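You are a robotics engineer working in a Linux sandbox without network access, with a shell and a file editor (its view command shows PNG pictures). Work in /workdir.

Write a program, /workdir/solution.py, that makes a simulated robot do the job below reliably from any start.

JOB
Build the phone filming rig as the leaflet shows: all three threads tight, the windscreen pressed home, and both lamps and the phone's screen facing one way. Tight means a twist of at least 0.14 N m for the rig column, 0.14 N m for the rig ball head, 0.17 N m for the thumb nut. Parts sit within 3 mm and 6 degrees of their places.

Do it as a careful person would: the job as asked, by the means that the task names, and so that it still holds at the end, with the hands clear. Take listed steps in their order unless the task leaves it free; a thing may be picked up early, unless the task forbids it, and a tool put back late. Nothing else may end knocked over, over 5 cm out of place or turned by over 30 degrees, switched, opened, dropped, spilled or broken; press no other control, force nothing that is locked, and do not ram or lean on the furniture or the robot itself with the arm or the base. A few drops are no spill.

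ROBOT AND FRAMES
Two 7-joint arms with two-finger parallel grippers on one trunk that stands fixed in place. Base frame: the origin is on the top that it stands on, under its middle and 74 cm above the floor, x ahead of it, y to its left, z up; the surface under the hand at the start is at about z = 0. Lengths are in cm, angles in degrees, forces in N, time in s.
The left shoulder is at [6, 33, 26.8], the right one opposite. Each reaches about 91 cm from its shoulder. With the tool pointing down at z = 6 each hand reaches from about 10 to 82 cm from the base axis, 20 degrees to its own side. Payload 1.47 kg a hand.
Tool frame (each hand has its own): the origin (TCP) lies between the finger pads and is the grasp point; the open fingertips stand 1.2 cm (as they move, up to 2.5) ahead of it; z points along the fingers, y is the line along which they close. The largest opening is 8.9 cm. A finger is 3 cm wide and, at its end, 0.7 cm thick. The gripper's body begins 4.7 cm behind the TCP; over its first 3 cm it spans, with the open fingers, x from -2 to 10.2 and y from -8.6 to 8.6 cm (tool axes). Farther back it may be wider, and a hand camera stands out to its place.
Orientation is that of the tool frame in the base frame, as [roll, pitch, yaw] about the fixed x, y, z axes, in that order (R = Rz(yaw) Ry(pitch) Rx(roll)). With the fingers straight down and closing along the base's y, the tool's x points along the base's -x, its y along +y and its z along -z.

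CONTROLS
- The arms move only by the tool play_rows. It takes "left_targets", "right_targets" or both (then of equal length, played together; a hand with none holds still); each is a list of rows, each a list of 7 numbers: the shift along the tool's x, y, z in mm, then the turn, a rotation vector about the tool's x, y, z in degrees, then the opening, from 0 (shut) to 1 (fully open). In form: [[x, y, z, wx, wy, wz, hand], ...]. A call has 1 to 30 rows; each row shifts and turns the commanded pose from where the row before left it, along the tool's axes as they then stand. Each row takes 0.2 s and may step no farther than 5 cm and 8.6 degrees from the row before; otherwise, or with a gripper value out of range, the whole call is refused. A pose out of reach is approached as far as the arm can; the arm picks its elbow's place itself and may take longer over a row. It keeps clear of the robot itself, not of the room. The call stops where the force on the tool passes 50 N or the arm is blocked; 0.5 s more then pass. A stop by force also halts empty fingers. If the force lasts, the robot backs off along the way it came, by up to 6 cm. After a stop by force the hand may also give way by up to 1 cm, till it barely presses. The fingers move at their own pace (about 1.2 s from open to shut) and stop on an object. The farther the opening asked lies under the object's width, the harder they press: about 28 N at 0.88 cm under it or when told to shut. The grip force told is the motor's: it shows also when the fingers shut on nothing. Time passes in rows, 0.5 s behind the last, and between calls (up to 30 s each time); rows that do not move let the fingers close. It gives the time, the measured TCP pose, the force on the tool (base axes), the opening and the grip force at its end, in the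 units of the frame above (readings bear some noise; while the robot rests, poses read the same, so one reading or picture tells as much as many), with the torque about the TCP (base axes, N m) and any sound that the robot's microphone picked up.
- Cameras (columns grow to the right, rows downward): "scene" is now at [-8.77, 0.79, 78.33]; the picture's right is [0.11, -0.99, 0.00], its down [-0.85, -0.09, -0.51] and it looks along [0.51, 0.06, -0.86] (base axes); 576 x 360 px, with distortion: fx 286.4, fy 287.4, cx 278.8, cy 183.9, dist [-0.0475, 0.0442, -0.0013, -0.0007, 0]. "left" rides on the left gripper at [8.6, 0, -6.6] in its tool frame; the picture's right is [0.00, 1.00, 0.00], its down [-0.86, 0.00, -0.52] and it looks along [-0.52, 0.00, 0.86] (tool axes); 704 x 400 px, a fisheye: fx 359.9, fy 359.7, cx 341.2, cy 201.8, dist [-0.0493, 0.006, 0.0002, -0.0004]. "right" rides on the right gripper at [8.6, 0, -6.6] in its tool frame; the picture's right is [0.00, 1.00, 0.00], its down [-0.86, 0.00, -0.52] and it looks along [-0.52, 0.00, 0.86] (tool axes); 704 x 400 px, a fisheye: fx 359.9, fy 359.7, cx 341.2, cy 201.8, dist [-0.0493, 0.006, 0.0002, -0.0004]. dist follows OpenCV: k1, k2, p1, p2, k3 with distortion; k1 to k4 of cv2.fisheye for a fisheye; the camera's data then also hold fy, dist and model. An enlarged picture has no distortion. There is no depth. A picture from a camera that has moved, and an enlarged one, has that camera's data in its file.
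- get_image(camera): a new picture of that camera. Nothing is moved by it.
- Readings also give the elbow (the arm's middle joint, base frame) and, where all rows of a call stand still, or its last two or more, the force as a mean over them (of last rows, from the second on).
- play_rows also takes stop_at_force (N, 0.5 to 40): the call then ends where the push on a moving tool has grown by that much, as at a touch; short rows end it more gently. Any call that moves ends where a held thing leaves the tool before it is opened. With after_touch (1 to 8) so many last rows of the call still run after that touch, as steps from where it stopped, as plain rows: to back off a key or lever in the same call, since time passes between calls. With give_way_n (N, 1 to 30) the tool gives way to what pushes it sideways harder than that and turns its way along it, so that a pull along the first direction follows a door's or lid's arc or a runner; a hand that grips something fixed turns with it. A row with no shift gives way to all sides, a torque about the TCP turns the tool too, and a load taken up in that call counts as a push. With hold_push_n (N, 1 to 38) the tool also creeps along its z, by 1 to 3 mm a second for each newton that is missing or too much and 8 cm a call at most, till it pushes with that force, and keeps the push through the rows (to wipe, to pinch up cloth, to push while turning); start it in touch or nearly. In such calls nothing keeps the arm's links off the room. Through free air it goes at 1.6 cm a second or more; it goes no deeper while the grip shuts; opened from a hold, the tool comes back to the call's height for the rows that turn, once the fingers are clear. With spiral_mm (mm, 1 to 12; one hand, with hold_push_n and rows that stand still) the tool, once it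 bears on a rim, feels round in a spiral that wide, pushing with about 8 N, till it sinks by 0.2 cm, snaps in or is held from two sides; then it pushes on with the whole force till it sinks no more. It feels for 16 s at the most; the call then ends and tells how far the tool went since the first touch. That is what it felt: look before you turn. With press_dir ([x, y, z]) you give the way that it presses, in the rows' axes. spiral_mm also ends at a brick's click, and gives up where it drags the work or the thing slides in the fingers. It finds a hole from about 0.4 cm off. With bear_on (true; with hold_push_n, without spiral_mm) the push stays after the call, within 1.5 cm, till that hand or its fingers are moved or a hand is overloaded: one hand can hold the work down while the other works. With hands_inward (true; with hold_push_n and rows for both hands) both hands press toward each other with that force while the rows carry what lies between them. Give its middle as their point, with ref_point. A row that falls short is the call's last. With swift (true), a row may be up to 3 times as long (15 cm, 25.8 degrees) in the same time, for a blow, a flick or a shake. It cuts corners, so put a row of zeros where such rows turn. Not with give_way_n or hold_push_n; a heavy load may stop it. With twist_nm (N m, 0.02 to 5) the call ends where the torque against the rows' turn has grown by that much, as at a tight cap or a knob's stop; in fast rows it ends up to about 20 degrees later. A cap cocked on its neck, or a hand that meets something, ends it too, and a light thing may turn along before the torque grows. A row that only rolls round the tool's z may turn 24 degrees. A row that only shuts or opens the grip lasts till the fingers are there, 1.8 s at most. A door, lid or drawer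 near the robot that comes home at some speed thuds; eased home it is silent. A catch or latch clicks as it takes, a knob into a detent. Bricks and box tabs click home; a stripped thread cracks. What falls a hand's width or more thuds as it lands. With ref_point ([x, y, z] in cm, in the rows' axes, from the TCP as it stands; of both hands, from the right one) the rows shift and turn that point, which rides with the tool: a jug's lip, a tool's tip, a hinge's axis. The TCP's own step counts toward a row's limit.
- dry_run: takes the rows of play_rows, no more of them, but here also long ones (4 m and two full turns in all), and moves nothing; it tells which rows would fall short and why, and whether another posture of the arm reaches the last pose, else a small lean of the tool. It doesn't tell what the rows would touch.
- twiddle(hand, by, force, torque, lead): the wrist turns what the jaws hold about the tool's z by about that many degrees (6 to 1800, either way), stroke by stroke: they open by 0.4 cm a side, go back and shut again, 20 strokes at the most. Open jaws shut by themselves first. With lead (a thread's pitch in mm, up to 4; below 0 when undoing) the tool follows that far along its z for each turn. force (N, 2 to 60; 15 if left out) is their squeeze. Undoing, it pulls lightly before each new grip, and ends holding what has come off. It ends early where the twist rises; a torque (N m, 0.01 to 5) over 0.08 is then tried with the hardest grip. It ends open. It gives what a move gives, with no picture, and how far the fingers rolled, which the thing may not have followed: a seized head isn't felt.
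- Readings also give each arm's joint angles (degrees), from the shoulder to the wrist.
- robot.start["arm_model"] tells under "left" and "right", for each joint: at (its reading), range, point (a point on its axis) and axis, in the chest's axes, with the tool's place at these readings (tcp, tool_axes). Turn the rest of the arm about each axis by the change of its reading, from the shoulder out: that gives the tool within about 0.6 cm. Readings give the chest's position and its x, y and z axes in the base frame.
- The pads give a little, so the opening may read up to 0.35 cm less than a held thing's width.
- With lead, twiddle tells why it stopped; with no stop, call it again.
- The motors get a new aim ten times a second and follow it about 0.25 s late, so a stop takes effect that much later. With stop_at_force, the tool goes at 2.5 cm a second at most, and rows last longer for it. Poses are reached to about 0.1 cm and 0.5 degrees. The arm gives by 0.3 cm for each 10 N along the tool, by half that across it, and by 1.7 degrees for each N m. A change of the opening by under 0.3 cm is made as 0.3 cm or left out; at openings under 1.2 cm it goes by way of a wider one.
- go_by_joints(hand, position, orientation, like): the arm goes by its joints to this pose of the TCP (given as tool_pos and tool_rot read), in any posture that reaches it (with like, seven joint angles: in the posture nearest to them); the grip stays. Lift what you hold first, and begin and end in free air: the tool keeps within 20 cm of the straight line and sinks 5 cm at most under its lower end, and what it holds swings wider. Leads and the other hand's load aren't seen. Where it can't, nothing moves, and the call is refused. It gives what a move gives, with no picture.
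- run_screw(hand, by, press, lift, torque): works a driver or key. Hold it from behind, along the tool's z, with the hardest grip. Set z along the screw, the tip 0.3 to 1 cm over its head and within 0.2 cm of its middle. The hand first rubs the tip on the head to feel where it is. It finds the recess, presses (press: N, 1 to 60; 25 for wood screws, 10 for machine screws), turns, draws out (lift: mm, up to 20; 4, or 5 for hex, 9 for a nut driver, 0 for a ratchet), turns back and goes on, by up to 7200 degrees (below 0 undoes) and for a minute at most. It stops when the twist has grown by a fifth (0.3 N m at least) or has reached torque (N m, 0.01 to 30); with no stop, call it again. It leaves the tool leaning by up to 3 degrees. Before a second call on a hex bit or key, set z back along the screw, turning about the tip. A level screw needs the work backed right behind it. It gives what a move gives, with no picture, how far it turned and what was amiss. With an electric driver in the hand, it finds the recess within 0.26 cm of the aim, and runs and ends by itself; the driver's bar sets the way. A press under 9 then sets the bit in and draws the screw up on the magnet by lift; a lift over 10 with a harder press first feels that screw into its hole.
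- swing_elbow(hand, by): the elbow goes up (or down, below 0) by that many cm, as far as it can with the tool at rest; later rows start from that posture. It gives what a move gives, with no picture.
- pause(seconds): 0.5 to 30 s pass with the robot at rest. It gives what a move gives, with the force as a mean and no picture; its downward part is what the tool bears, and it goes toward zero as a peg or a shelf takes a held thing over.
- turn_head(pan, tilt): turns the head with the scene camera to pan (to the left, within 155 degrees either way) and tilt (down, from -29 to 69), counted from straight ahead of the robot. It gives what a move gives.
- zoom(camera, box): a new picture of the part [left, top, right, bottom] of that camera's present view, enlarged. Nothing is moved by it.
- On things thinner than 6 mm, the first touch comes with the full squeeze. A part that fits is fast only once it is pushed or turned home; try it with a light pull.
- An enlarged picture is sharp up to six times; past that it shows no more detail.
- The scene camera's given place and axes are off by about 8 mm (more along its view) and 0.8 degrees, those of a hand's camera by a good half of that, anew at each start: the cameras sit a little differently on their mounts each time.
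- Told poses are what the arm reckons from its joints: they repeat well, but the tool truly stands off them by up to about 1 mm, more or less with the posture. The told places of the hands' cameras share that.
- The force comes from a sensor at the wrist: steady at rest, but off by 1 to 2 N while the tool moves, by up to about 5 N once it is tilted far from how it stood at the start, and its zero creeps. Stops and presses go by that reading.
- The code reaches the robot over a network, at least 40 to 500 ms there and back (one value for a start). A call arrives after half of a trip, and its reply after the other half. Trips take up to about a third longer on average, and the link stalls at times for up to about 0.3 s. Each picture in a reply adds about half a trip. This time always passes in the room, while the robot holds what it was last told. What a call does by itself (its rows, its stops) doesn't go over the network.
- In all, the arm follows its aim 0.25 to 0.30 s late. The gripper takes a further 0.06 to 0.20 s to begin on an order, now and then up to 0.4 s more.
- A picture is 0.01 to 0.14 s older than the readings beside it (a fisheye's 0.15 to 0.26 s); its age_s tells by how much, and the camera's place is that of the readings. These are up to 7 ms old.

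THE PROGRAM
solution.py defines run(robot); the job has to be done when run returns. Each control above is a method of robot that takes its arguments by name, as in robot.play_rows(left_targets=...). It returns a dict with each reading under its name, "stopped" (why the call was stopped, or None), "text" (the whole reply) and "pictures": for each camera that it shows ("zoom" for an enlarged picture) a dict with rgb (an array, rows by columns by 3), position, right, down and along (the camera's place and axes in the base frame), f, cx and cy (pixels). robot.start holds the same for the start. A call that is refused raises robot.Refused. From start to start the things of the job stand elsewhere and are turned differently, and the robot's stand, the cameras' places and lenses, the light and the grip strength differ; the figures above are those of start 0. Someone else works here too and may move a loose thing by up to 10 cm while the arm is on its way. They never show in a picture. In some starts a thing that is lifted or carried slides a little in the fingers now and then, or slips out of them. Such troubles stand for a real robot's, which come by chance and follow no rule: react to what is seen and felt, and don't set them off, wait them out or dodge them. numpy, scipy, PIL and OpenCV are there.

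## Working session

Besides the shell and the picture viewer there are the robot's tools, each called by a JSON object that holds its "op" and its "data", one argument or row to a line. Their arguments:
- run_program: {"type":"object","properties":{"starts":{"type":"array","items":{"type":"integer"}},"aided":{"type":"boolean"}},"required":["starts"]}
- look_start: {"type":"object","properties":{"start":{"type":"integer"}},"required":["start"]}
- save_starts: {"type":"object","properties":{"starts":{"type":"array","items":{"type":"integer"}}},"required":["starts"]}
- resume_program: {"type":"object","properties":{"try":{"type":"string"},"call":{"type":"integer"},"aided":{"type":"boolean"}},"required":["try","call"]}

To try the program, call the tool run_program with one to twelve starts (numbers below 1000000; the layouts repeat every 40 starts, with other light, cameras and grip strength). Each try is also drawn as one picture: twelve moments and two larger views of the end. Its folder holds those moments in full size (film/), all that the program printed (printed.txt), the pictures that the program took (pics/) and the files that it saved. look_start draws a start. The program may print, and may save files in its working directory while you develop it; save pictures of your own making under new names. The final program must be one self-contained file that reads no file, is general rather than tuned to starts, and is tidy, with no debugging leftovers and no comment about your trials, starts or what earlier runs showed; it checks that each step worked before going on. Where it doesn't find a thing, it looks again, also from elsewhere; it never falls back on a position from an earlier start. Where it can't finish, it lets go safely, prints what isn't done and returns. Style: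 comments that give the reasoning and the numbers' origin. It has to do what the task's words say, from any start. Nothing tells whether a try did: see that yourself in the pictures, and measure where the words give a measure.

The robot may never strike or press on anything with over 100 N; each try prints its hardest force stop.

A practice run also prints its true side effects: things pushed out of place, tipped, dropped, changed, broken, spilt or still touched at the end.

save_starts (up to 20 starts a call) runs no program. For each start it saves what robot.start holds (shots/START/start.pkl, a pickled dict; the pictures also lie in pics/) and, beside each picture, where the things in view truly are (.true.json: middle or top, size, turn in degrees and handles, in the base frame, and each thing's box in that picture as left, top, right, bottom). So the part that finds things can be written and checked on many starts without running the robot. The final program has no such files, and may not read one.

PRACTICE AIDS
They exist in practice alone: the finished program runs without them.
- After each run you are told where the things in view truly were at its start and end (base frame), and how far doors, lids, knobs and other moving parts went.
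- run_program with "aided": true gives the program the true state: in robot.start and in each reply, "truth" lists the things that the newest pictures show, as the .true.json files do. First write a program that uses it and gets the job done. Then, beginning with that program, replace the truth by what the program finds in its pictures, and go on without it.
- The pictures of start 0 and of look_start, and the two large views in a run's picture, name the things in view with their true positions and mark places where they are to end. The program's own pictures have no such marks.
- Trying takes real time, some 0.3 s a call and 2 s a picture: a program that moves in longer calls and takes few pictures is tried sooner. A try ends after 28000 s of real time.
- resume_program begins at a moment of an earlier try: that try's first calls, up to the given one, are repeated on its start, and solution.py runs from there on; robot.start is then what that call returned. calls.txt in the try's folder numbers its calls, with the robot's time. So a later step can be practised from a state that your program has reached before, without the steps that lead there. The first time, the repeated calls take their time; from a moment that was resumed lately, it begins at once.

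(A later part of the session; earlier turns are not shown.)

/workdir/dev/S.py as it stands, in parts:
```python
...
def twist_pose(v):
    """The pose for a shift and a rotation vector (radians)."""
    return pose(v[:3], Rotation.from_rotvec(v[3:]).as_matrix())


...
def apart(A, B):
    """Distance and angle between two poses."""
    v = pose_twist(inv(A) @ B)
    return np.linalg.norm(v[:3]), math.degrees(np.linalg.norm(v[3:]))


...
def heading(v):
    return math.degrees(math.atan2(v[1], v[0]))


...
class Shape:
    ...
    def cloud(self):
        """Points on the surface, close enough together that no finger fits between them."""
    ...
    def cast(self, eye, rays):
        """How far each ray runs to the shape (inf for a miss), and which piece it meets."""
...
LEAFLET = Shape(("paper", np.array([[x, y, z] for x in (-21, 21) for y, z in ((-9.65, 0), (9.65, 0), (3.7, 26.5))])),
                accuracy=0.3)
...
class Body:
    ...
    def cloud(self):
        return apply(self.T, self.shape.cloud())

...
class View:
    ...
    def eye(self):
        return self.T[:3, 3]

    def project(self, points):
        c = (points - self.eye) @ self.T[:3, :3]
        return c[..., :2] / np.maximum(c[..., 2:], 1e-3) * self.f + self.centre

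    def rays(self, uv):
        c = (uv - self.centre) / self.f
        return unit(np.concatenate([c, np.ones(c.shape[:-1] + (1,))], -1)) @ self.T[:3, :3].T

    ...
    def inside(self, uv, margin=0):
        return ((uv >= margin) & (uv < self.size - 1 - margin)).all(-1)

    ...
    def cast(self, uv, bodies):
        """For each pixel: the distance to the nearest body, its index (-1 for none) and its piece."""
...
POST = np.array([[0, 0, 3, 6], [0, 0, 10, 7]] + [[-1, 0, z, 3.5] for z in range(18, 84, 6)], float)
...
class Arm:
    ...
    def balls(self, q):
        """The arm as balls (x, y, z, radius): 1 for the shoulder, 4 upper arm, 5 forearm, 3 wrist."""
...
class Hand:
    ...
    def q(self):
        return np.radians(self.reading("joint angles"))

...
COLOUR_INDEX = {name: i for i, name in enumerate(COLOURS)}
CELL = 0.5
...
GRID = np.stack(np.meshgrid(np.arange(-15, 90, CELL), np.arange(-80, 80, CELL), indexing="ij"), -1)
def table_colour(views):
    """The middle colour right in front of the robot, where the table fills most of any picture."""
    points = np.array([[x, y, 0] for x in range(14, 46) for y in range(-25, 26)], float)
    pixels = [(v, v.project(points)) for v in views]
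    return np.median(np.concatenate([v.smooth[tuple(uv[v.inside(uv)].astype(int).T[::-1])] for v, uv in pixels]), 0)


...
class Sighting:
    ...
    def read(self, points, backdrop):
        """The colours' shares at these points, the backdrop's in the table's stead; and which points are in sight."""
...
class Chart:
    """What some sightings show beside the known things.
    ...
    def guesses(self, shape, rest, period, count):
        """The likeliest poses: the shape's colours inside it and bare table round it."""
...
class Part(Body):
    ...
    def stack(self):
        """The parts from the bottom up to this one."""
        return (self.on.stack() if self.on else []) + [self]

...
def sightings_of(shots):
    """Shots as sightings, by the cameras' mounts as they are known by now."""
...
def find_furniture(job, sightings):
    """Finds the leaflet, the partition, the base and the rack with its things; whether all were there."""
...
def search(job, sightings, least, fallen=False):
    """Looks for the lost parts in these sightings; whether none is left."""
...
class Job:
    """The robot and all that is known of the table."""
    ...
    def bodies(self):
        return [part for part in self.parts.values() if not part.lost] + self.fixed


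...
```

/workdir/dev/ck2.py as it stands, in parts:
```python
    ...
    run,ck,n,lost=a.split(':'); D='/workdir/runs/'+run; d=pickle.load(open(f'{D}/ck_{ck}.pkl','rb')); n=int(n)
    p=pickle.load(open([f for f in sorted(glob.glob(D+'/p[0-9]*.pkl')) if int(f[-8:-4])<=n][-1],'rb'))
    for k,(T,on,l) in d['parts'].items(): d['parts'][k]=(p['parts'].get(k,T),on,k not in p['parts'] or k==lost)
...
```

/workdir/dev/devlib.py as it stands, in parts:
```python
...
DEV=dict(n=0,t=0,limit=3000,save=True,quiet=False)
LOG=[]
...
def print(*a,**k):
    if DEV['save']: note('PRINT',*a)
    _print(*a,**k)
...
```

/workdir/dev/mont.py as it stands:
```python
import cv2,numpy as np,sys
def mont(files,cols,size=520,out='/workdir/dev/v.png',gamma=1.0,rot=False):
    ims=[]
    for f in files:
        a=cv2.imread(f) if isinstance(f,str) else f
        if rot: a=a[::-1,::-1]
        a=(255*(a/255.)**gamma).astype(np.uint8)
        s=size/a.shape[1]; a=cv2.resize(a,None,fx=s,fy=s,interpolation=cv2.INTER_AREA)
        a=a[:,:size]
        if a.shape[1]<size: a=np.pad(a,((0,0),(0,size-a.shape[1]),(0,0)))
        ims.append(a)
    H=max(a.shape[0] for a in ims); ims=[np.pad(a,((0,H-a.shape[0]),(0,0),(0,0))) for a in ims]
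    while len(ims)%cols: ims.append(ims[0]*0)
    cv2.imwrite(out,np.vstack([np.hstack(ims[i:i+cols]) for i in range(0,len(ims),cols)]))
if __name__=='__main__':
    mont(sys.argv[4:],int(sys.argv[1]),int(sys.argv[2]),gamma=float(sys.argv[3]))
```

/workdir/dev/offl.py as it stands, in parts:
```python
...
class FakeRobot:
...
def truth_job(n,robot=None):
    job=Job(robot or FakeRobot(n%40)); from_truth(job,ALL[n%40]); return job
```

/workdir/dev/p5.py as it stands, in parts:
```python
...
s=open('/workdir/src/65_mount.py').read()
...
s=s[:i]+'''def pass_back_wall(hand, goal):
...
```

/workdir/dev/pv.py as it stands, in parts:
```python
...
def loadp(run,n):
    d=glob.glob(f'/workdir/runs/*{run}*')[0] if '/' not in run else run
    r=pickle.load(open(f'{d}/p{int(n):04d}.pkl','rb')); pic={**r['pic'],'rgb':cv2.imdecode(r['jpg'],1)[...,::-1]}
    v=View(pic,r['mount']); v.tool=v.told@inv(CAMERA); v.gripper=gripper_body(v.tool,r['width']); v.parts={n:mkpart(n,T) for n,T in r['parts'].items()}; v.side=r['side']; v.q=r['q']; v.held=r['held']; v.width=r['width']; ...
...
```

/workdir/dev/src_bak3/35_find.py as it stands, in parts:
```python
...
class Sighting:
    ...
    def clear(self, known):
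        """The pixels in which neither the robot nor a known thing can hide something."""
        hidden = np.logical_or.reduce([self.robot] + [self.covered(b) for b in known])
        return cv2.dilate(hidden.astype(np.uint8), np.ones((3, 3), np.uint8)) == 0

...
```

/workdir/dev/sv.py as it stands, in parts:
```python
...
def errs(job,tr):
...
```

```bash
cd /workdir; ls runs | grep 032; free -m; cat runs/032_start303/log.txt | cut -c1-200; for s in 288 293 300 305 306 307; do ls runs/032_start$s 2>/dev/null | head -3; tail -2 runs/032_start$s/log.txt 2>/dev/null; done
```

```text
032_start283
032_start288
032_start293
032_start294
032_start298
032_start299
032_start300
032_start303
032_start305
032_start306
032_start307
032_start309
               total        used        free      shared  buff/cache   available
Mem:            3984         360        3496          13         360        3624
Swap:              0           0           0
[34 49] furniture 0.61 [75.5 13.5]
[34 49] furniture 1.03 [ 37.5 -14. ]
[34 49] furniture 0.56 [ 41.5 -49.5]
[61 96] calibrated left 8 [-0.05 -0.17 -0.09] [-0.01 -0.17 -0.11] [ 37.48 -14.41] 0.86
[88 140] calibrated right 8 [-0.04 0.24 -0.63] [ 0.08 -0.16 -0.18] [ 37.58 -14.39] 1.19
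[88 140] furniture 0.24 [71.77 2.23]
[124 208] furniture 0.23 [76.93 18.02]
[124 208] PRINT Stopped: the leaflet, the base or the rack can't be found.
[124 208] Traceback (most recent call last): File "solution.py", line 2406, in run survey(job) ~~~~~~^^^^^ File "solution.py", line 1574, in survey raise Trouble("the leaflet, the base or the rack can
[126 238] PRINT Not done: column, ball head, bar, nut, lamp 1, cradle, microphone, lamp 2, windscreen, white filter, phone, orange filter.
legs.txt
log.txt
p0009.pkl
[89 123] furniture 0.80 [ 41.38 -38.99]
[89 123] search bar 0.84 [17.12 9.57 0.06] 0.08
legs.txt
log.txt
p0009.pkl
[89 136] search lamp 2 0.94 [ 20.55 -12.08 -0.02] 0.07
[89 136] search cradle 0.98 [ 38.75 -46.7 -0.01] 0.02
legs.txt
log.txt
p0009.pkl
[89 141] search column 0.89 [ 20.94 -13.15 1.29] 90.39
[89 141] search windscreen 0.93 [ 55.04 -41.31 1.71] 89.98
legs.txt
log.txt
p0008.pkl
[88 131] search lamp 2 0.87 [ 51.18 -41.31 0.04] 0.06
[88 131] search cradle 0.97 [ 49.7 -16.05 0.04] 0.02
legs.txt
log.txt
p0009.pkl
[89 130] search microphone 0.77 [ 46.17 -20.5 -0.02] 0.04
[89 130] search column 0.80 [30.6 26.52 1.25] 90.40
legs.txt
log.txt
p0011.pkl
[91 151] furniture 0.79 [ 41.59 -28.81]
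[91 151] search bar 0.87 [19.42 27.64 -0.02] 0.04
```

View /workdir/runs/032_start303/film.png

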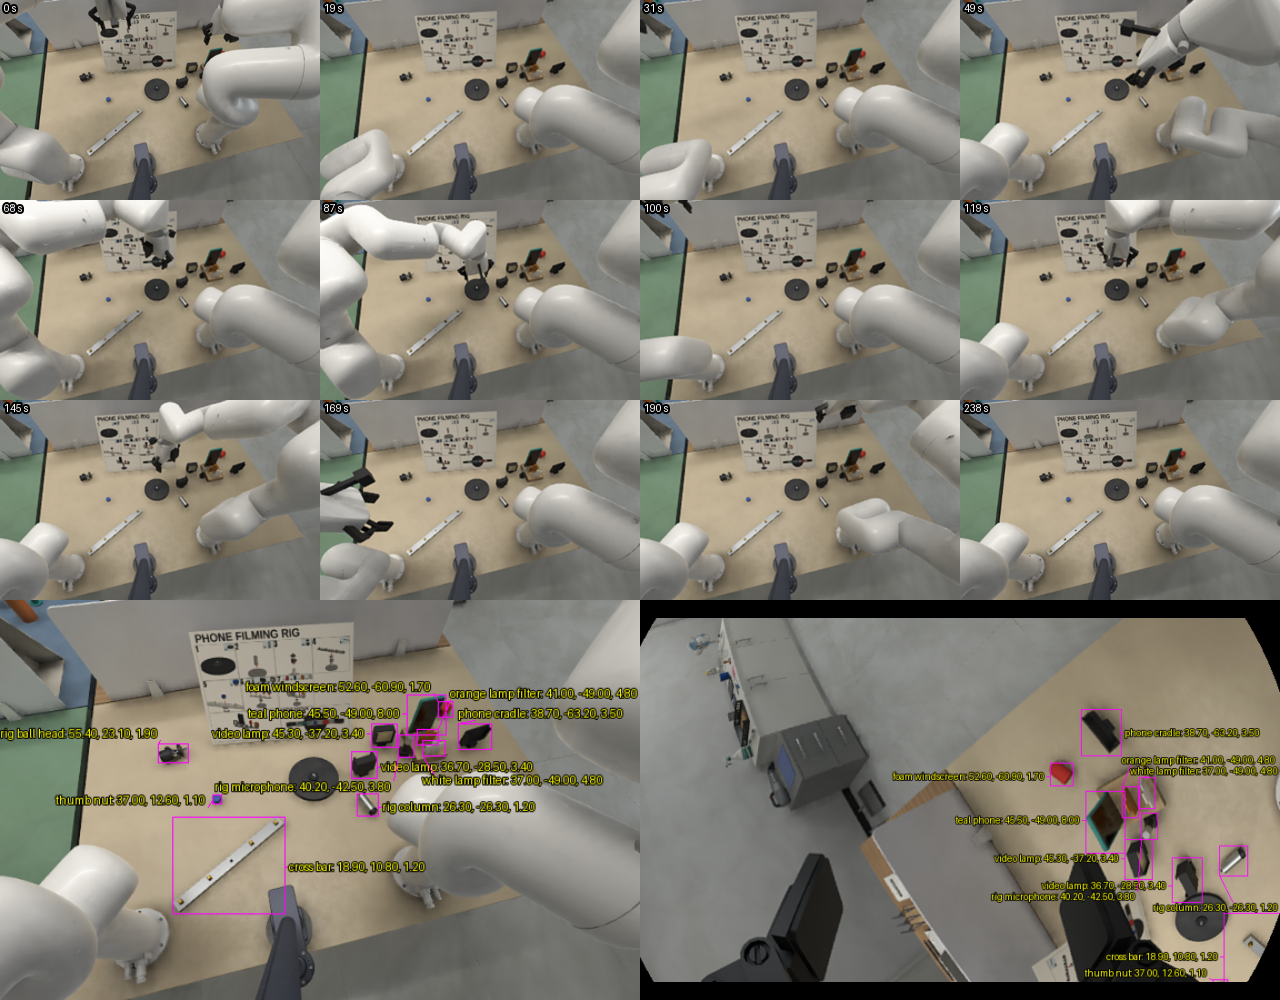

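```bash
cd /workdir/dev; cat sv.py; ls ../runs | tr '\n' ' '; ls /workdir/shots | wc -l; df -h /workdir | tail -1
```

```text
import offl
from offl import *
from mont import mont
RUNS=sorted(glob.glob('/workdir/runs/019_start*'),key=lambda d:int(d.split('start')[1]))
def load_shots(d):
    n=int(d.split('start')[1]); r=pickle.load(open(d+'/survey.pkl','rb')); job=Job(FakeRobot(n%40)); shots=[]
    for x in r['views']:
        v=View(x['pic'],np.eye(4)); v.gripper=gripper_body(v.told@inv(CAMERA),x['width'])
        shots.append((job.hands[x['side']=='right'],v,np.concatenate([POST]+[h.arm.balls(q)[:13] for h,q in zip(job.hands,x['q'])])))
    return n,job,shots,r['mounts']
def errs(job,tr):
    o=[]
    for k,p in job.parts.items():
        if p.lost: o.append(k+' LOST'); continue
        t=min([q for q in tr.parts.values() if q.shape is p.shape],key=lambda q:np.linalg.norm(q.middle()-p.middle()))
        ax=2 if lean(p.T)>45 else 0; per=360 if ax==2 else 1 if p.kind in ROUND+('base',) else 360/len(p.spins)
        o.append('%s %.1f/%d'%(k[:3],np.linalg.norm((p.middle()-t.middle())[:2]),wrap(heading(p.T[:3,ax])-heading(t.T[:3,ax]),per)))
    for a,b in zip(job.fixed,tr.fixed): o.append('%.1f/%d'%apart(a.T,b.T))
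    return ' '.join(o)
if __name__=='__main__':
    ims=[]
    for d in RUNS[int(sys.argv[1]):int(sys.argv[2])]:
        n,job,shots,mounts=load_shots(d); tr=truth_job(n); t=time.time(); DEV['quiet']=True; LOG.clear()
        ok=find_furniture(job,sightings_of(shots)); e0=np.linalg.norm((job.parts['base'].T-tr.parts['base'].T)[:2,3])
        for h,m in zip(job.hands,mounts): h.mount=m
        job.calibrated=True; S=sightings_of(shots); ok2=find_furniture(job,S); ok3=search(job,S,.6)
        print(n,ok,'%.1f'%e0,ok2,ok3,'%.0fs'%(time.time()-t),' '.join([w for w in l.split()[3:] if w[0].isdigit() and '.' in w][0] for l in LOG if len(l.split())>3)); print('   ',errs(job,tr),flush=True)
        im=np.zeros(job.table.shape+(3,),np.uint8); im[job.table]=110
        for b in job.bodies():
            c=((b.cloud()[:,:2]-GRID[0,0])/CELL).round().astype(int); c=c[((c>=0)&(c<im.shape[:2])).all(1)]; im[tuple(c.T)]=(0,200,255)
        ims.append(np.ascontiguousarray(cv2.resize(im[::-1,::-1],None,fx=1.5,fy=1.5)))
    cv2.imwrite('/workdir/dev/v.png',np.vstack([np.hstack(ims[i:i+3]+[0*ims[0]]*(3-len(ims[i:i+3]))) for i in range(0,len(ims),3)]))
002_start1 004_start0 005_start0 006_start0 007_start0 008_start0 009_start0 010_start0 010_start41 010_start42 010_start47 011_start0 012_start0 013_start0 014_start0 015_start0 016_start0 017_start0 018_start0 019_start101 019_start104 019_start110 019_start81 019_start82 019_start84 019_start90 019_start95 020_start120 020_start126 020_start131 020_start137 021_start126 022_start126 023_start126 024_start44 024_start55 024_start57 024_start62 025_start57 026_start44 027_start202 027_start205 027_start209 027_start212 027_start215 027_start216 028_start240 028_start242 028_start255 028_start257 028_start268 028_start271 029_start271 030_start255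 031_start257 032_start283 032_start288 032_start293 032_start294 032_start298 032_start299 032_start300 032_start303 032_start305 032_start306 032_start307 032_start309 40
/dev/vda        252G  5.2G   77G   7% /
```

```bash
cd /workdir/dev; cat > sv2.py <<'EOF'
"""sv2.py a b | name : survey regression on the p-files of whole runs"""
import offl,resource
from pv import *
from sv import errs
RUNS=[d for d in sorted(glob.glob('/workdir/runs/0[2-9]*_start*')) if os.path.exists(d+'/log.txt') and open(d+'/log.txt').read().count('calibrated')==2]
def load(d):
    n=int(d.split('start')[1]); job=Job(FakeRobot(n%40)); L=open(d+'/log.txt').read().splitlines()
    n1=int([l for l in L if 'furniture' in l][0][1:].split()[0]); n2=int([l for l in L if 'calibrated' in l][1][1:].split()[0])
    ns=[int(f[-8:-4]) for f in sorted(glob.glob(d+'/p[0-9]*.pkl'))]; shots=[]; mounts={}
    for k in ns:
        if k<=n1:
            v=loadp(d,k); shots.append((job.hands[v.side=='right'],v,np.concatenate([POST]+[b for g,q in zip(job.hands,v.q) for b in (g.arm.foot,g.arm.balls(q)[:10])])))
    for l in L:
        if 'calibrated' in l:
            x=[float(w) for w in l.replace('[',' ').replace(']',' ').split()[5:11]]; mounts[l.split()[3]]=twist_pose(np.r_[x[:3],np.radians(x[3:])])
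    return n,job,shots,[mounts['left'],mounts['right']]
def chart(job):
    im=np.zeros(job.table.shape+(3,),np.uint8); im[job.table]=110
    for b in job.bodies():
        c=((b.cloud()[:,:2]-GRID[0,0])/CELL).round().astype(int); c=c[((c>=0)&(c<im.shape[:2])).all(1)]; im[tuple(c.T)]=(0,200,255)
    return np.ascontiguousarray(im[::-1,::-1])
if __name__=='__main__':
    ims=[]; full='FULL' in os.environ
    for d in (RUNS[int(sys.argv[1])::int(sys.argv[2])] if len(sys.argv)>2 else [r for r in RUNS if sys.argv[1] in r]):
        n,job,shots,mounts=load(d); tr=truth_job(n); t=time.time(); DEV['quiet']=True; LOG.clear()
        ok=find_furniture(job,sightings_of(shots)); e0=['%.1f/%d'%apart(a.T,b.T) for a,b in zip(job.fixed,tr.fixed)]
        for h,m in zip(job.hands,mounts): h.mount=m
        job.calibrated=True; S=sightings_of(shots); ok2=find_furniture(job,S); ok3=full and search(job,S,.6)
        print(n,ok,*e0,ok2,ok3,'%.0fs'%(time.time()-t),' '.join([w for w in l.split()[3:] if w[0].isdigit() and '.' in w][0] for l in LOG if len(l.split())>3),'|',errs(job,tr) if full else ' '.join('%.1f/%d'%apart(a.T,b.T) for a,b in zip(job.fixed,tr.fixed)),resource.getrusage(0).ru_maxrss//1000,'MB',flush=True)
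        ims.append(chart(job))
    mont(ims,4,320,out='/workdir/dev/v%s.png'%(sys.argv[1] if len(sys.argv)>2 else ''))
EOF
export OMP_NUM_THREADS=1 OPENBLAS_NUM_THREADS=1; (python3 sv2.py 0 2 > /tmp/a.txt 2>&1 &); python3 sv2.py 1 2; sleep 15; cat /tmp/a.txt
```

```text
126 True 3.5/11 0.7/2 7.9/0 True False 9s 0.74 1.03 0.78 0.73 0.97 0.71 | 0.3/0 0.3/0 7.3/0 593 MB
137 True 2.0/4 0.0/2 4.5/5 True False 8s 0.89 1.05 0.78 0.69 0.98 0.76 | 0.1/0 0.1/0 1.2/8 646 MB
55 True 2.7/7 0.0/2 5.9/1 True False 8s 0.82 1.01 0.63 0.80 0.98 0.80 | 0.2/0 0.3/0 5.0/2 694 MB
62 True 3.2/11 0.7/2 8.4/3 True False 8s 0.83 1.02 0.75 0.75 0.97 0.69 | 0.3/0 0.2/0 9.1/3 710 MB
205 True 4.0/16 0.5/2 7.7/3 True False 8s 0.80 0.93 0.75 0.76 0.91 0.71 | 0.3/1 0.2/0 7.6/4 715 MB
212 True 3.4/10 0.5/2 9.9/9 True False 8s 0.85 1.02 0.73 0.75 0.94 0.76 | 0.2/0 0.1/0 9.8/9 721 MB
216 True 1.8/8 0.5/2 2.3/0 True False 8s 0.80 1.04 0.85 0.79 0.98 0.72 | 0.1/0 0.1/0 1.5/0 721 MB
242 True 2.8/6 1.0/2 4.8/1 True False 8s 0.84 0.99 0.73 0.79 0.96 0.71 | 0.3/0 0.2/0 5.4/1 738 MB
257 True 1.9/7 0.0/2 4.2/5 True False 8s 0.82 1.04 0.64 0.67 0.98 0.74 | 0.2/1 0.0/0 4.1/4 738 MB
271 True 0.7/1 0.0/2 3.3/0 True False 8s 0.84 1.01 0.75 0.77 0.96 0.71 | 0.2/0 0.0/0 3.8/0 738 MB
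288 True 5.2/18 1.1/5 5.4/1 True False 8s 0.80 0.94 0.63 0.75 0.92 0.76 | 0.3/0 0.1/0 3.7/2 750 MB
294 True 1.2/1 1.1/2 5.8/13 True False 8s 0.90 0.92 0.68 0.65 0.91 0.74 | 0.1/0 0.1/0 6.4/12 767 MB
299 True 2.1/4 0.0/2 5.5/1 True False 8s 0.86 1.03 0.80 0.80 0.93 0.71 | 0.2/0 0.1/0 4.8/0 773 MB
303 True 27.1/16 0.0/2 21.0/14 False False 6s 0.62 1.03 0.53 0.29 |  779 MB
306 True 2.9/9 0.7/5 6.9/3 True False 8s 0.83 0.97 0.52 0.74 0.97 0.73 | 0.0/1 0.0/0 6.9/2 1054 MB
309 True 3.0/7 0.5/5 12.8/1 True False 8s 0.83 0.92 0.78 0.75 0.94 0.70 | 0.1/1 0.0/0 13.6/2 1147 MB
120 True 2.7/23 0.7/2 12.6/3 True False 8s 0.77 1.02 0.67 0.76 0.95 0.75 | 0.3/1 0.2/0 8.4/1 592 MB
131 True 2.9/7 0.0/2 6.3/3 True False 8s 0.80 1.03 0.74 0.62 0.96 0.63 | 0.7/1 0.1/0 6.3/3 639 MB
44 True 3.0/7 0.7/2 6.5/1 True False 8s 0.83 1.04 0.71 0.74 0.97 0.77 | 0.2/1 0.0/0 6.9/2 695 MB
57 True 2.4/4 1.0/2 3.4/3 True False 8s 0.82 0.97 0.77 0.70 0.98 0.79 | 0.2/0 0.1/0 3.9/3 716 MB
202 True 2.5/9 0.0/2 5.2/1 True False 8s 0.77 0.99 0.66 0.77 0.98 0.75 | 0.3/0 0.1/0 5.6/1 716 MB
209 True 2.1/7 0.0/2 7.6/1 True False 8s 0.83 0.99 0.89 0.72 0.98 0.76 | 0.1/0 0.0/0 7.5/1 722 MB
215 True 4.2/7 1.1/2 2.8/5 True False 8s 0.85 0.93 0.79 0.80 0.99 0.77 | 0.2/1 0.2/0 4.4/1 728 MB
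240 True 2.1/5 0.5/2 8.8/0 True False 8s 0.79 1.00 0.64 0.76 0.97 0.60 | 0.3/0 0.1/0 8.2/0 734 MB
255 True 2.7/7 0.0/2 0.2/1 True False 8s 0.86 1.03 0.84 0.80 0.97 0.80 | 0.1/1 0.1/0 0.5/0 740 MB
268 True 3.4/11 1.0/2 8.2/2 True False 8s 0.77 0.94 0.66 0.81 0.98 0.78 | 0.4/0 0.1/0 9.1/3 740 MB
283 True 1.9/5 0.7/2 7.7/0 True False 8s 0.83 1.02 0.73 0.73 0.95 0.79 | 0.4/0 0.1/0 6.4/0 751 MB
293 True 2.4/0 0.5/2 8.8/6 True False 8s 0.79 1.03 0.76 0.81 0.97 0.78 | 0.2/0 0.2/0 8.7/7 763 MB
298 True 3.1/13 0.5/2 11.7/8 True False 8s 0.81 0.92 0.76 0.74 0.92 0.72 | 0.4/0 0.2/0 11.6/7 769 MB
300 True 1.2/0 0.0/2 11.8/4 True False 8s 0.80 1.01 0.78 0.81 0.97 0.77 | 0.2/0 0.2/0 11.9/3 775 MB
305 True 1.4/3 0.7/2 11.6/5 True False 9s 0.82 1.03 0.76 0.82 0.98 0.78 | 0.5/0 0.2/0 10.8/4 786 MB
307 True 3.0/7 1.0/2 8.1/2 True False 8s 0.82 1.01 0.72 0.62 0.98 0.75 | 0.4/0 0.2/0 7.1/1 786 MB
```

```bash
cd /workdir/dev; cat > t37.py <<'EOF'
from sv2 import *
n,job,shots,mounts=load([r for r in RUNS if sys.argv[1] in r][0]); S=sightings_of(shots); print(S[0].view.size,[h.table_colour for h in job.hands])
find_furniture(job,S); ims=[cv2.resize(chart(job),None,fx=2,fy=2)]
for s in S[1:4]+S[5:8]:
    im=s.view.rgb[...,::-1].astype(np.uint8); ims.append(im)
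for s in (S[2],S[6]):
    ims.append(np.dstack([s.suits[...,COLOUR_INDEX['paper']],s.suits[...,0],s.suits[...,0]*0]))
ch=Chart(S,[],~job.table); print([(round(a,2),T[:2,3],heading(T[:3,0])) for a,T in ch.guesses(LEAFLET,np.eye(4),360,6)])
mont(ims,3,480)
EOF
python3 t37.py 303
```

```text
[704 704] [array([182.22603, 167.88321, 143.22485], dtype=float32), array([173.6968 , 162.30379, 143.77498], dtype=float32)]
[0 0] furniture 0.62 [76. 13.5]
[0 0] furniture 1.03 [ 37.5 -14. ]
[0 0] furniture 0.53 [ 41.5 -49. ]
[(1.12, array([76. , 13.5]), -81.53782944792263), (1.12, array([76.5, 12.5]), 70.34833782368271), (1.11, array([73.,  2.]), 49.830072625108585), (1.1, array([69.5,  1.5]), 49.830072625108585), (1.1, array([72.5, -0.5]), 58.62361485306892), (1.09, array([76.,  6.]), 70.34833782368271)]
```

View /workdir/dev/v.png

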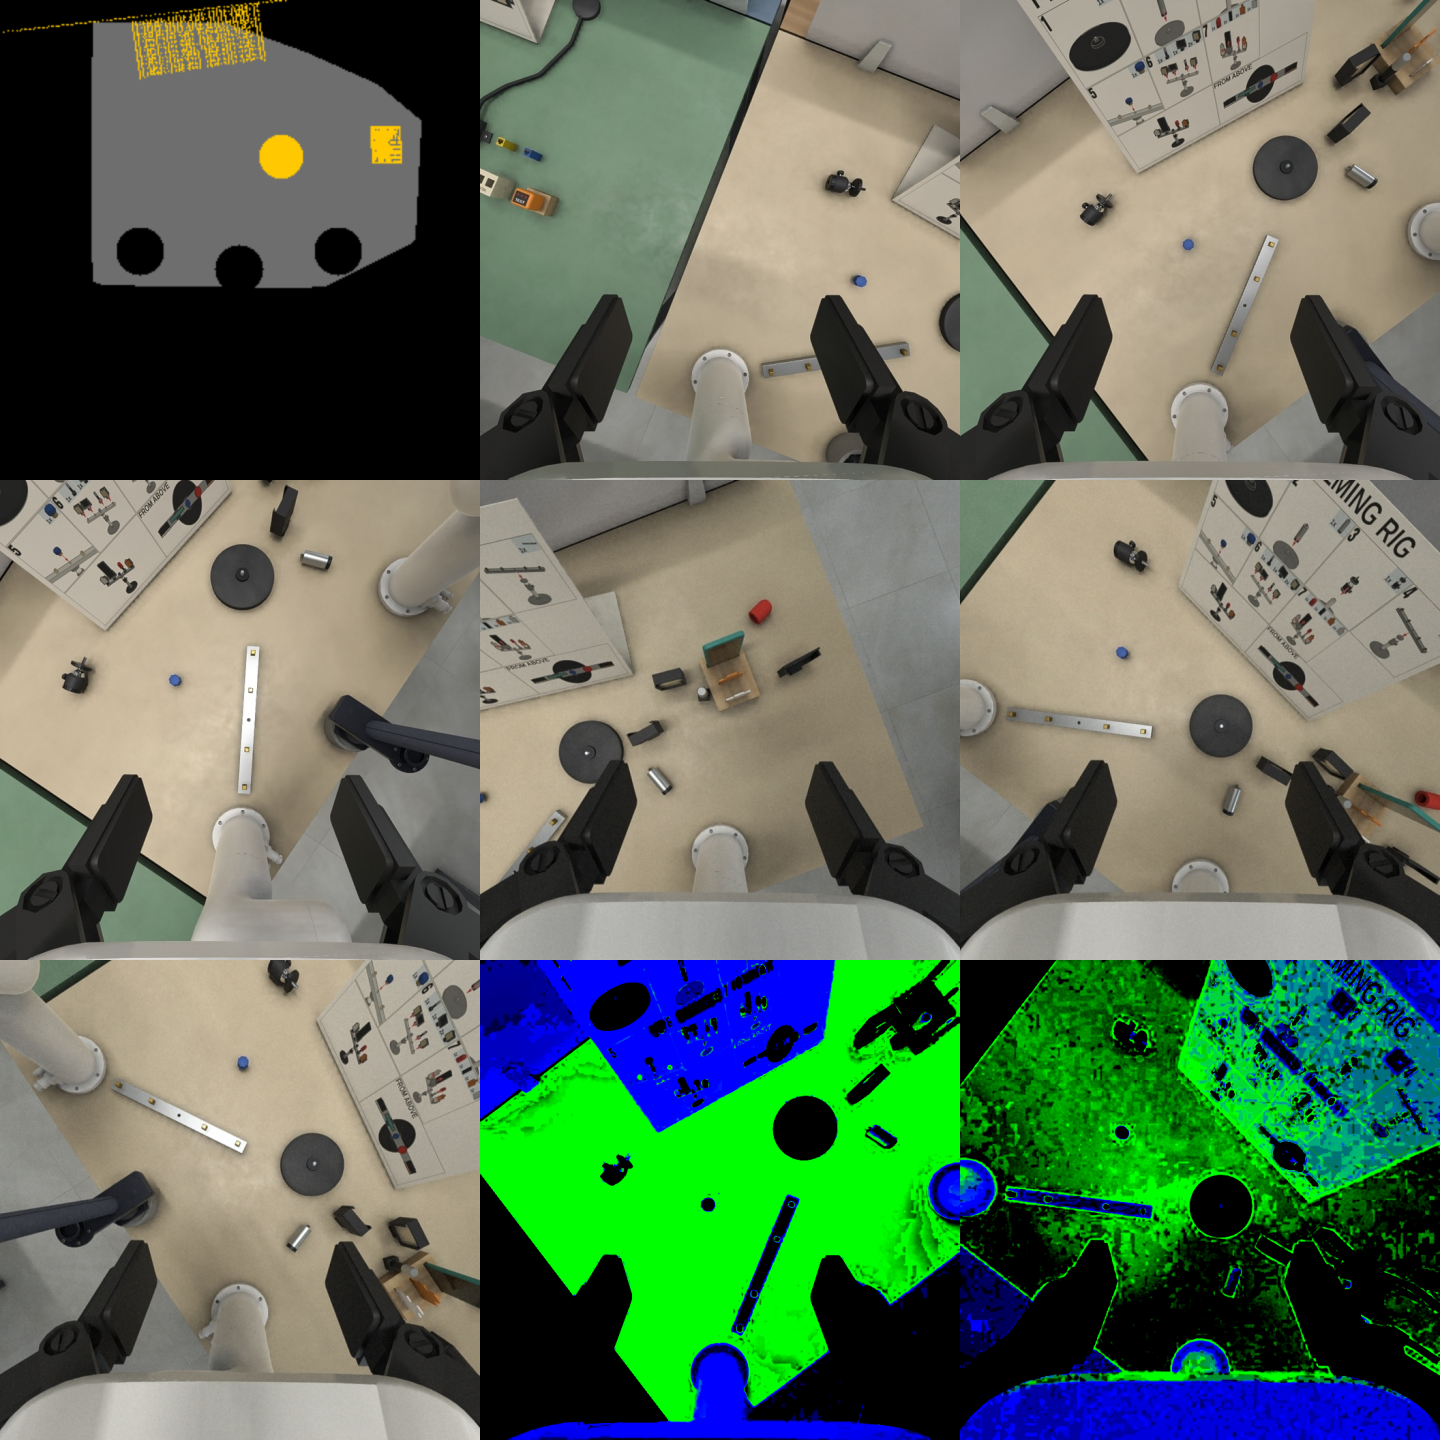

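```bash
cd /workdir/dev; cat > t38.py <<'EOF'
from sv2 import *
def meas(rgb):
    c=np.log(rgb+4); return np.stack([c[...,1],c[...,0]-c[...,1],c[...,2]-c[...,1]],-1)
for d in RUNS:
    n,job,shots,mounts=load(d); tr=truth_job(n); o=str(n)
    for h in job.hands:
        V=[v for g,v,_ in shots if g is h]; old=meas(table_colour(V))
        P=np.array([[x, y, 0] for x in range(14, 46) for y in range(-25, 26)], float); new=[]; true=[]
        W=np.c_[GRID[::3,::3][tr.table[::3,::3]],np.zeros(tr.table[::3,::3].sum())]
        for g,v,balls in shots:
            if g is not h: continue
            for pts,out,bodies in ((P,new,[v.gripper]),(W,true,[v.gripper]+tr.bodies())):
                uv=v.project(pts); uv=uv[v.inside(uv)]; uv=uv[v.cast(uv,bodies)[1]<0]
                if out is true:
                    to=balls[:,:3]-v.eye; al=v.rays(uv)@to.T; uv=uv[~((to**2).sum(1)-np.maximum(al,0)**2<balls[:,3]**2).any(-1)]
                out.append(meas(v.smooth[tuple(uv.astype(int).T[::-1])]))
        new=np.median(np.concatenate(new),0); T=np.concatenate(true); q=np.percentile(T-new,[15,50,90],axis=0)
        o+=' | old %s rg %s bg %s'%((old-new)[1:].round(3),q[:,1].round(3),q[:,2].round(3))
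    print(o)
EOF
python3 t38.py
```

```text
120 | old [ 0.002 -0.007] rg [-0.005  0.002  0.013] bg [-0.018 -0.005  0.011] | old [-0.01   0.004] rg [-0.003  0.001  0.01 ] bg [-0.022 -0.007  0.007]
126 | old [-0.002 -0.008] rg [-0.005  0.002  0.012] bg [-0.018 -0.001  0.016] | old [-0.002 -0.005] rg [-0.002  0.01   0.015] bg [-0.02  -0.01   0.005]
131 | old [-0.     0.001] rg [-0.005  0.001  0.011] bg [-0.014  0.     0.014] | old [ 0.    -0.003] rg [-0.005  0.002  0.009] bg [-0.02  -0.007  0.005]
137 | old [-0.     0.004] rg [-0.003  0.002  0.012] bg [-0.021 -0.007  0.007] | old [-0.004  0.007] rg [-0.002  0.004  0.014] bg [-0.03  -0.012  0.003]
44 | old [ 0.003 -0.005] rg [-0.005  0.001  0.008] bg [-0.014 -0.002  0.01 ] | old [ 0.001 -0.003] rg [-0.004  0.004  0.015] bg [-0.021 -0.007  0.008]
55 | old [-0.004  0.004] rg [-0.003  0.003  0.008] bg [-0.019 -0.007  0.004] | old [-0.009  0.008] rg [-0.001  0.005  0.013] bg [-0.028 -0.01   0.006]
57 | old [-0.    -0.001] rg [-0.003  0.001  0.009] bg [-0.016 -0.006  0.007] | old [0.    0.001] rg [-0.003  0.003  0.013] bg [-0.022 -0.009  0.006]
62 | old [ 0.002 -0.009] rg [-0.005  0.002  0.012] bg [-0.017 -0.002  0.014] | old [0.001 0.   ] rg [-0.004  0.002  0.011] bg [-0.018 -0.008  0.007]
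202 | old [ 0.002 -0.003] rg [-0.004  0.002  0.01 ] bg [-0.022 -0.007  0.008] | old [-0.016  0.003] rg [-0.005  0.002  0.013] bg [-0.023 -0.009  0.01 ]
205 | old [-0.002  0.003] rg [-0.003  0.003  0.011] bg [-0.017 -0.005  0.009] | old [-0.003  0.005] rg [-0.005  0.004  0.011] bg [-0.021 -0.006  0.006]
209 | old [-0.002  0.003] rg [-0.004  0.002  0.012] bg [-0.02  -0.006  0.006] | old [0.002 0.002] rg [-0.007  0.002  0.01 ] bg [-0.021 -0.008  0.004]
212 | old [ 0.001 -0.004] rg [-0.006  0.002  0.006] bg [-0.011  0.002  0.017] | old [0.001 0.   ] rg [-0.005  0.001  0.008] bg [-0.022 -0.005  0.008]
215 | old [-0.002 -0.004] rg [-0.007  0.     0.008] bg [-0.027 -0.011  0.005] | old [-0.006  0.005] rg [-0.005  0.001  0.01 ] bg [-0.032 -0.015  0.005]
216 | old [ 0.002 -0.008] rg [-0.004  0.001  0.01 ] bg [-0.016 -0.002  0.015] | old [ 0.003 -0.005] rg [-0.003  0.003  0.013] bg [-0.022 -0.009  0.006]
240 | old [ 0.003 -0.008] rg [-0.004  0.003  0.01 ] bg [-0.019 -0.003  0.012] | old [-0.002  0.004] rg [-0.006  0.001  0.008] bg [-0.021 -0.006  0.005]
242 | old [ 0.001 -0.005] rg [-0.004  0.002  0.009] bg [-0.023 -0.007  0.007] | old [-0.004  0.004] rg [-0.004  0.002  0.014] bg [-0.022 -0.009  0.007]
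255 | old [-0.    -0.001] rg [-0.006  0.003  0.011] bg [-0.024 -0.008  0.005] | old [0.001 0.009] rg [-0.005  0.003  0.01 ] bg [-0.026 -0.011  0.004]
257 | old [ 0.001 -0.002] rg [-0.002  0.001  0.007] bg [-0.015 -0.006  0.006] | old [0.    0.002] rg [-0.002  0.003  0.011] bg [-0.026 -0.01   0.002]
268 | old [-0.002 -0.007] rg [-0.003  0.002  0.011] bg [-0.023 -0.007  0.007] | old [-0.005  0.006] rg [-0.002  0.004  0.014] bg [-0.024 -0.01   0.004]
271 | old [ 0.002 -0.007] rg [-0.005 -0.     0.007] bg [-0.016 -0.004  0.009] | old [ 0.    -0.004] rg [-0.004  0.001  0.009] bg [-0.021 -0.006  0.007]
283 | old [ 0.003 -0.012] rg [-0.004  0.003  0.013] bg [-0.026 -0.009  0.009] | old [-0.002 -0.001] rg [-0.003  0.007  0.016] bg [-0.029 -0.013  0.006]
288 | old [ 0.001 -0.004] rg [-0.002  0.003  0.01 ] bg [-0.023 -0.007  0.007] | old [-0.  0.] rg [-0.006  0.003  0.011] bg [-0.026 -0.01   0.005]
293 | old [-0.001 -0.   ] rg [-0.003  0.002  0.013] bg [-0.022 -0.008  0.007] | old [0.001 0.005] rg [-0.008  0.001  0.01 ] bg [-0.021 -0.009  0.007]
294 | old [-0.006 -0.006] rg [-0.005  0.002  0.01 ] bg [-0.017 -0.001  0.018] | old [-0.002 -0.01 ] rg [-0.006  0.001  0.009] bg [-0.019 -0.006  0.009]
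298 | old [-0.005 -0.008] rg [-0.011  0.     0.009] bg [-0.019 -0.002  0.014] | old [-0.006 -0.003] rg [-0.008  0.002  0.011] bg [-0.022 -0.008  0.007]
299 | old [-0.    -0.003] rg [-0.006  0.     0.008] bg [-0.015 -0.001  0.014] | old [-0.004 -0.008] rg [-0.005  0.001  0.009] bg [-0.019 -0.007  0.006]
300 | old [ 0.001 -0.005] rg [-0.005  0.003  0.011] bg [-0.022 -0.007  0.008] | old [-0.004  0.005] rg [-0.005  0.003  0.012] bg [-0.024 -0.01   0.005]
303 | old [-0.002 -0.002] rg [-0.006  0.002  0.007] bg [-0.024 -0.006  0.006] | old [-0.007  0.04 ] rg [-0.006  0.001  0.01 ] bg [-0.024 -0.009  0.006]
305 | old [ 0.003 -0.002] rg [-0.002  0.002  0.009] bg [-0.024 -0.008  0.009] | old [ 0.001 -0.   ] rg [-0.001  0.006  0.015] bg [-0.022 -0.009  0.008]
306 | old [ 0.001 -0.005] rg [-0.004  0.002  0.009] bg [-0.018 -0.005  0.008] | old [-0.011  0.001] rg [-0.003  0.002  0.01 ] bg [-0.021 -0.008  0.006]
307 | old [ 0.003 -0.004] rg [-0.004  0.006  0.012] bg [-0.015 -0.003  0.009] | old [-0.01  -0.001] rg [-0.008  0.002  0.009] bg [-0.021 -0.007  0.005]
309 | old [ 0.002 -0.008] rg [-0.009  0.     0.009] bg [-0.019 -0.001  0.015] | old [-0.014  0.005] rg [-0.006  0.001  0.01 ] bg [-0.021 -0.009  0.005]
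```

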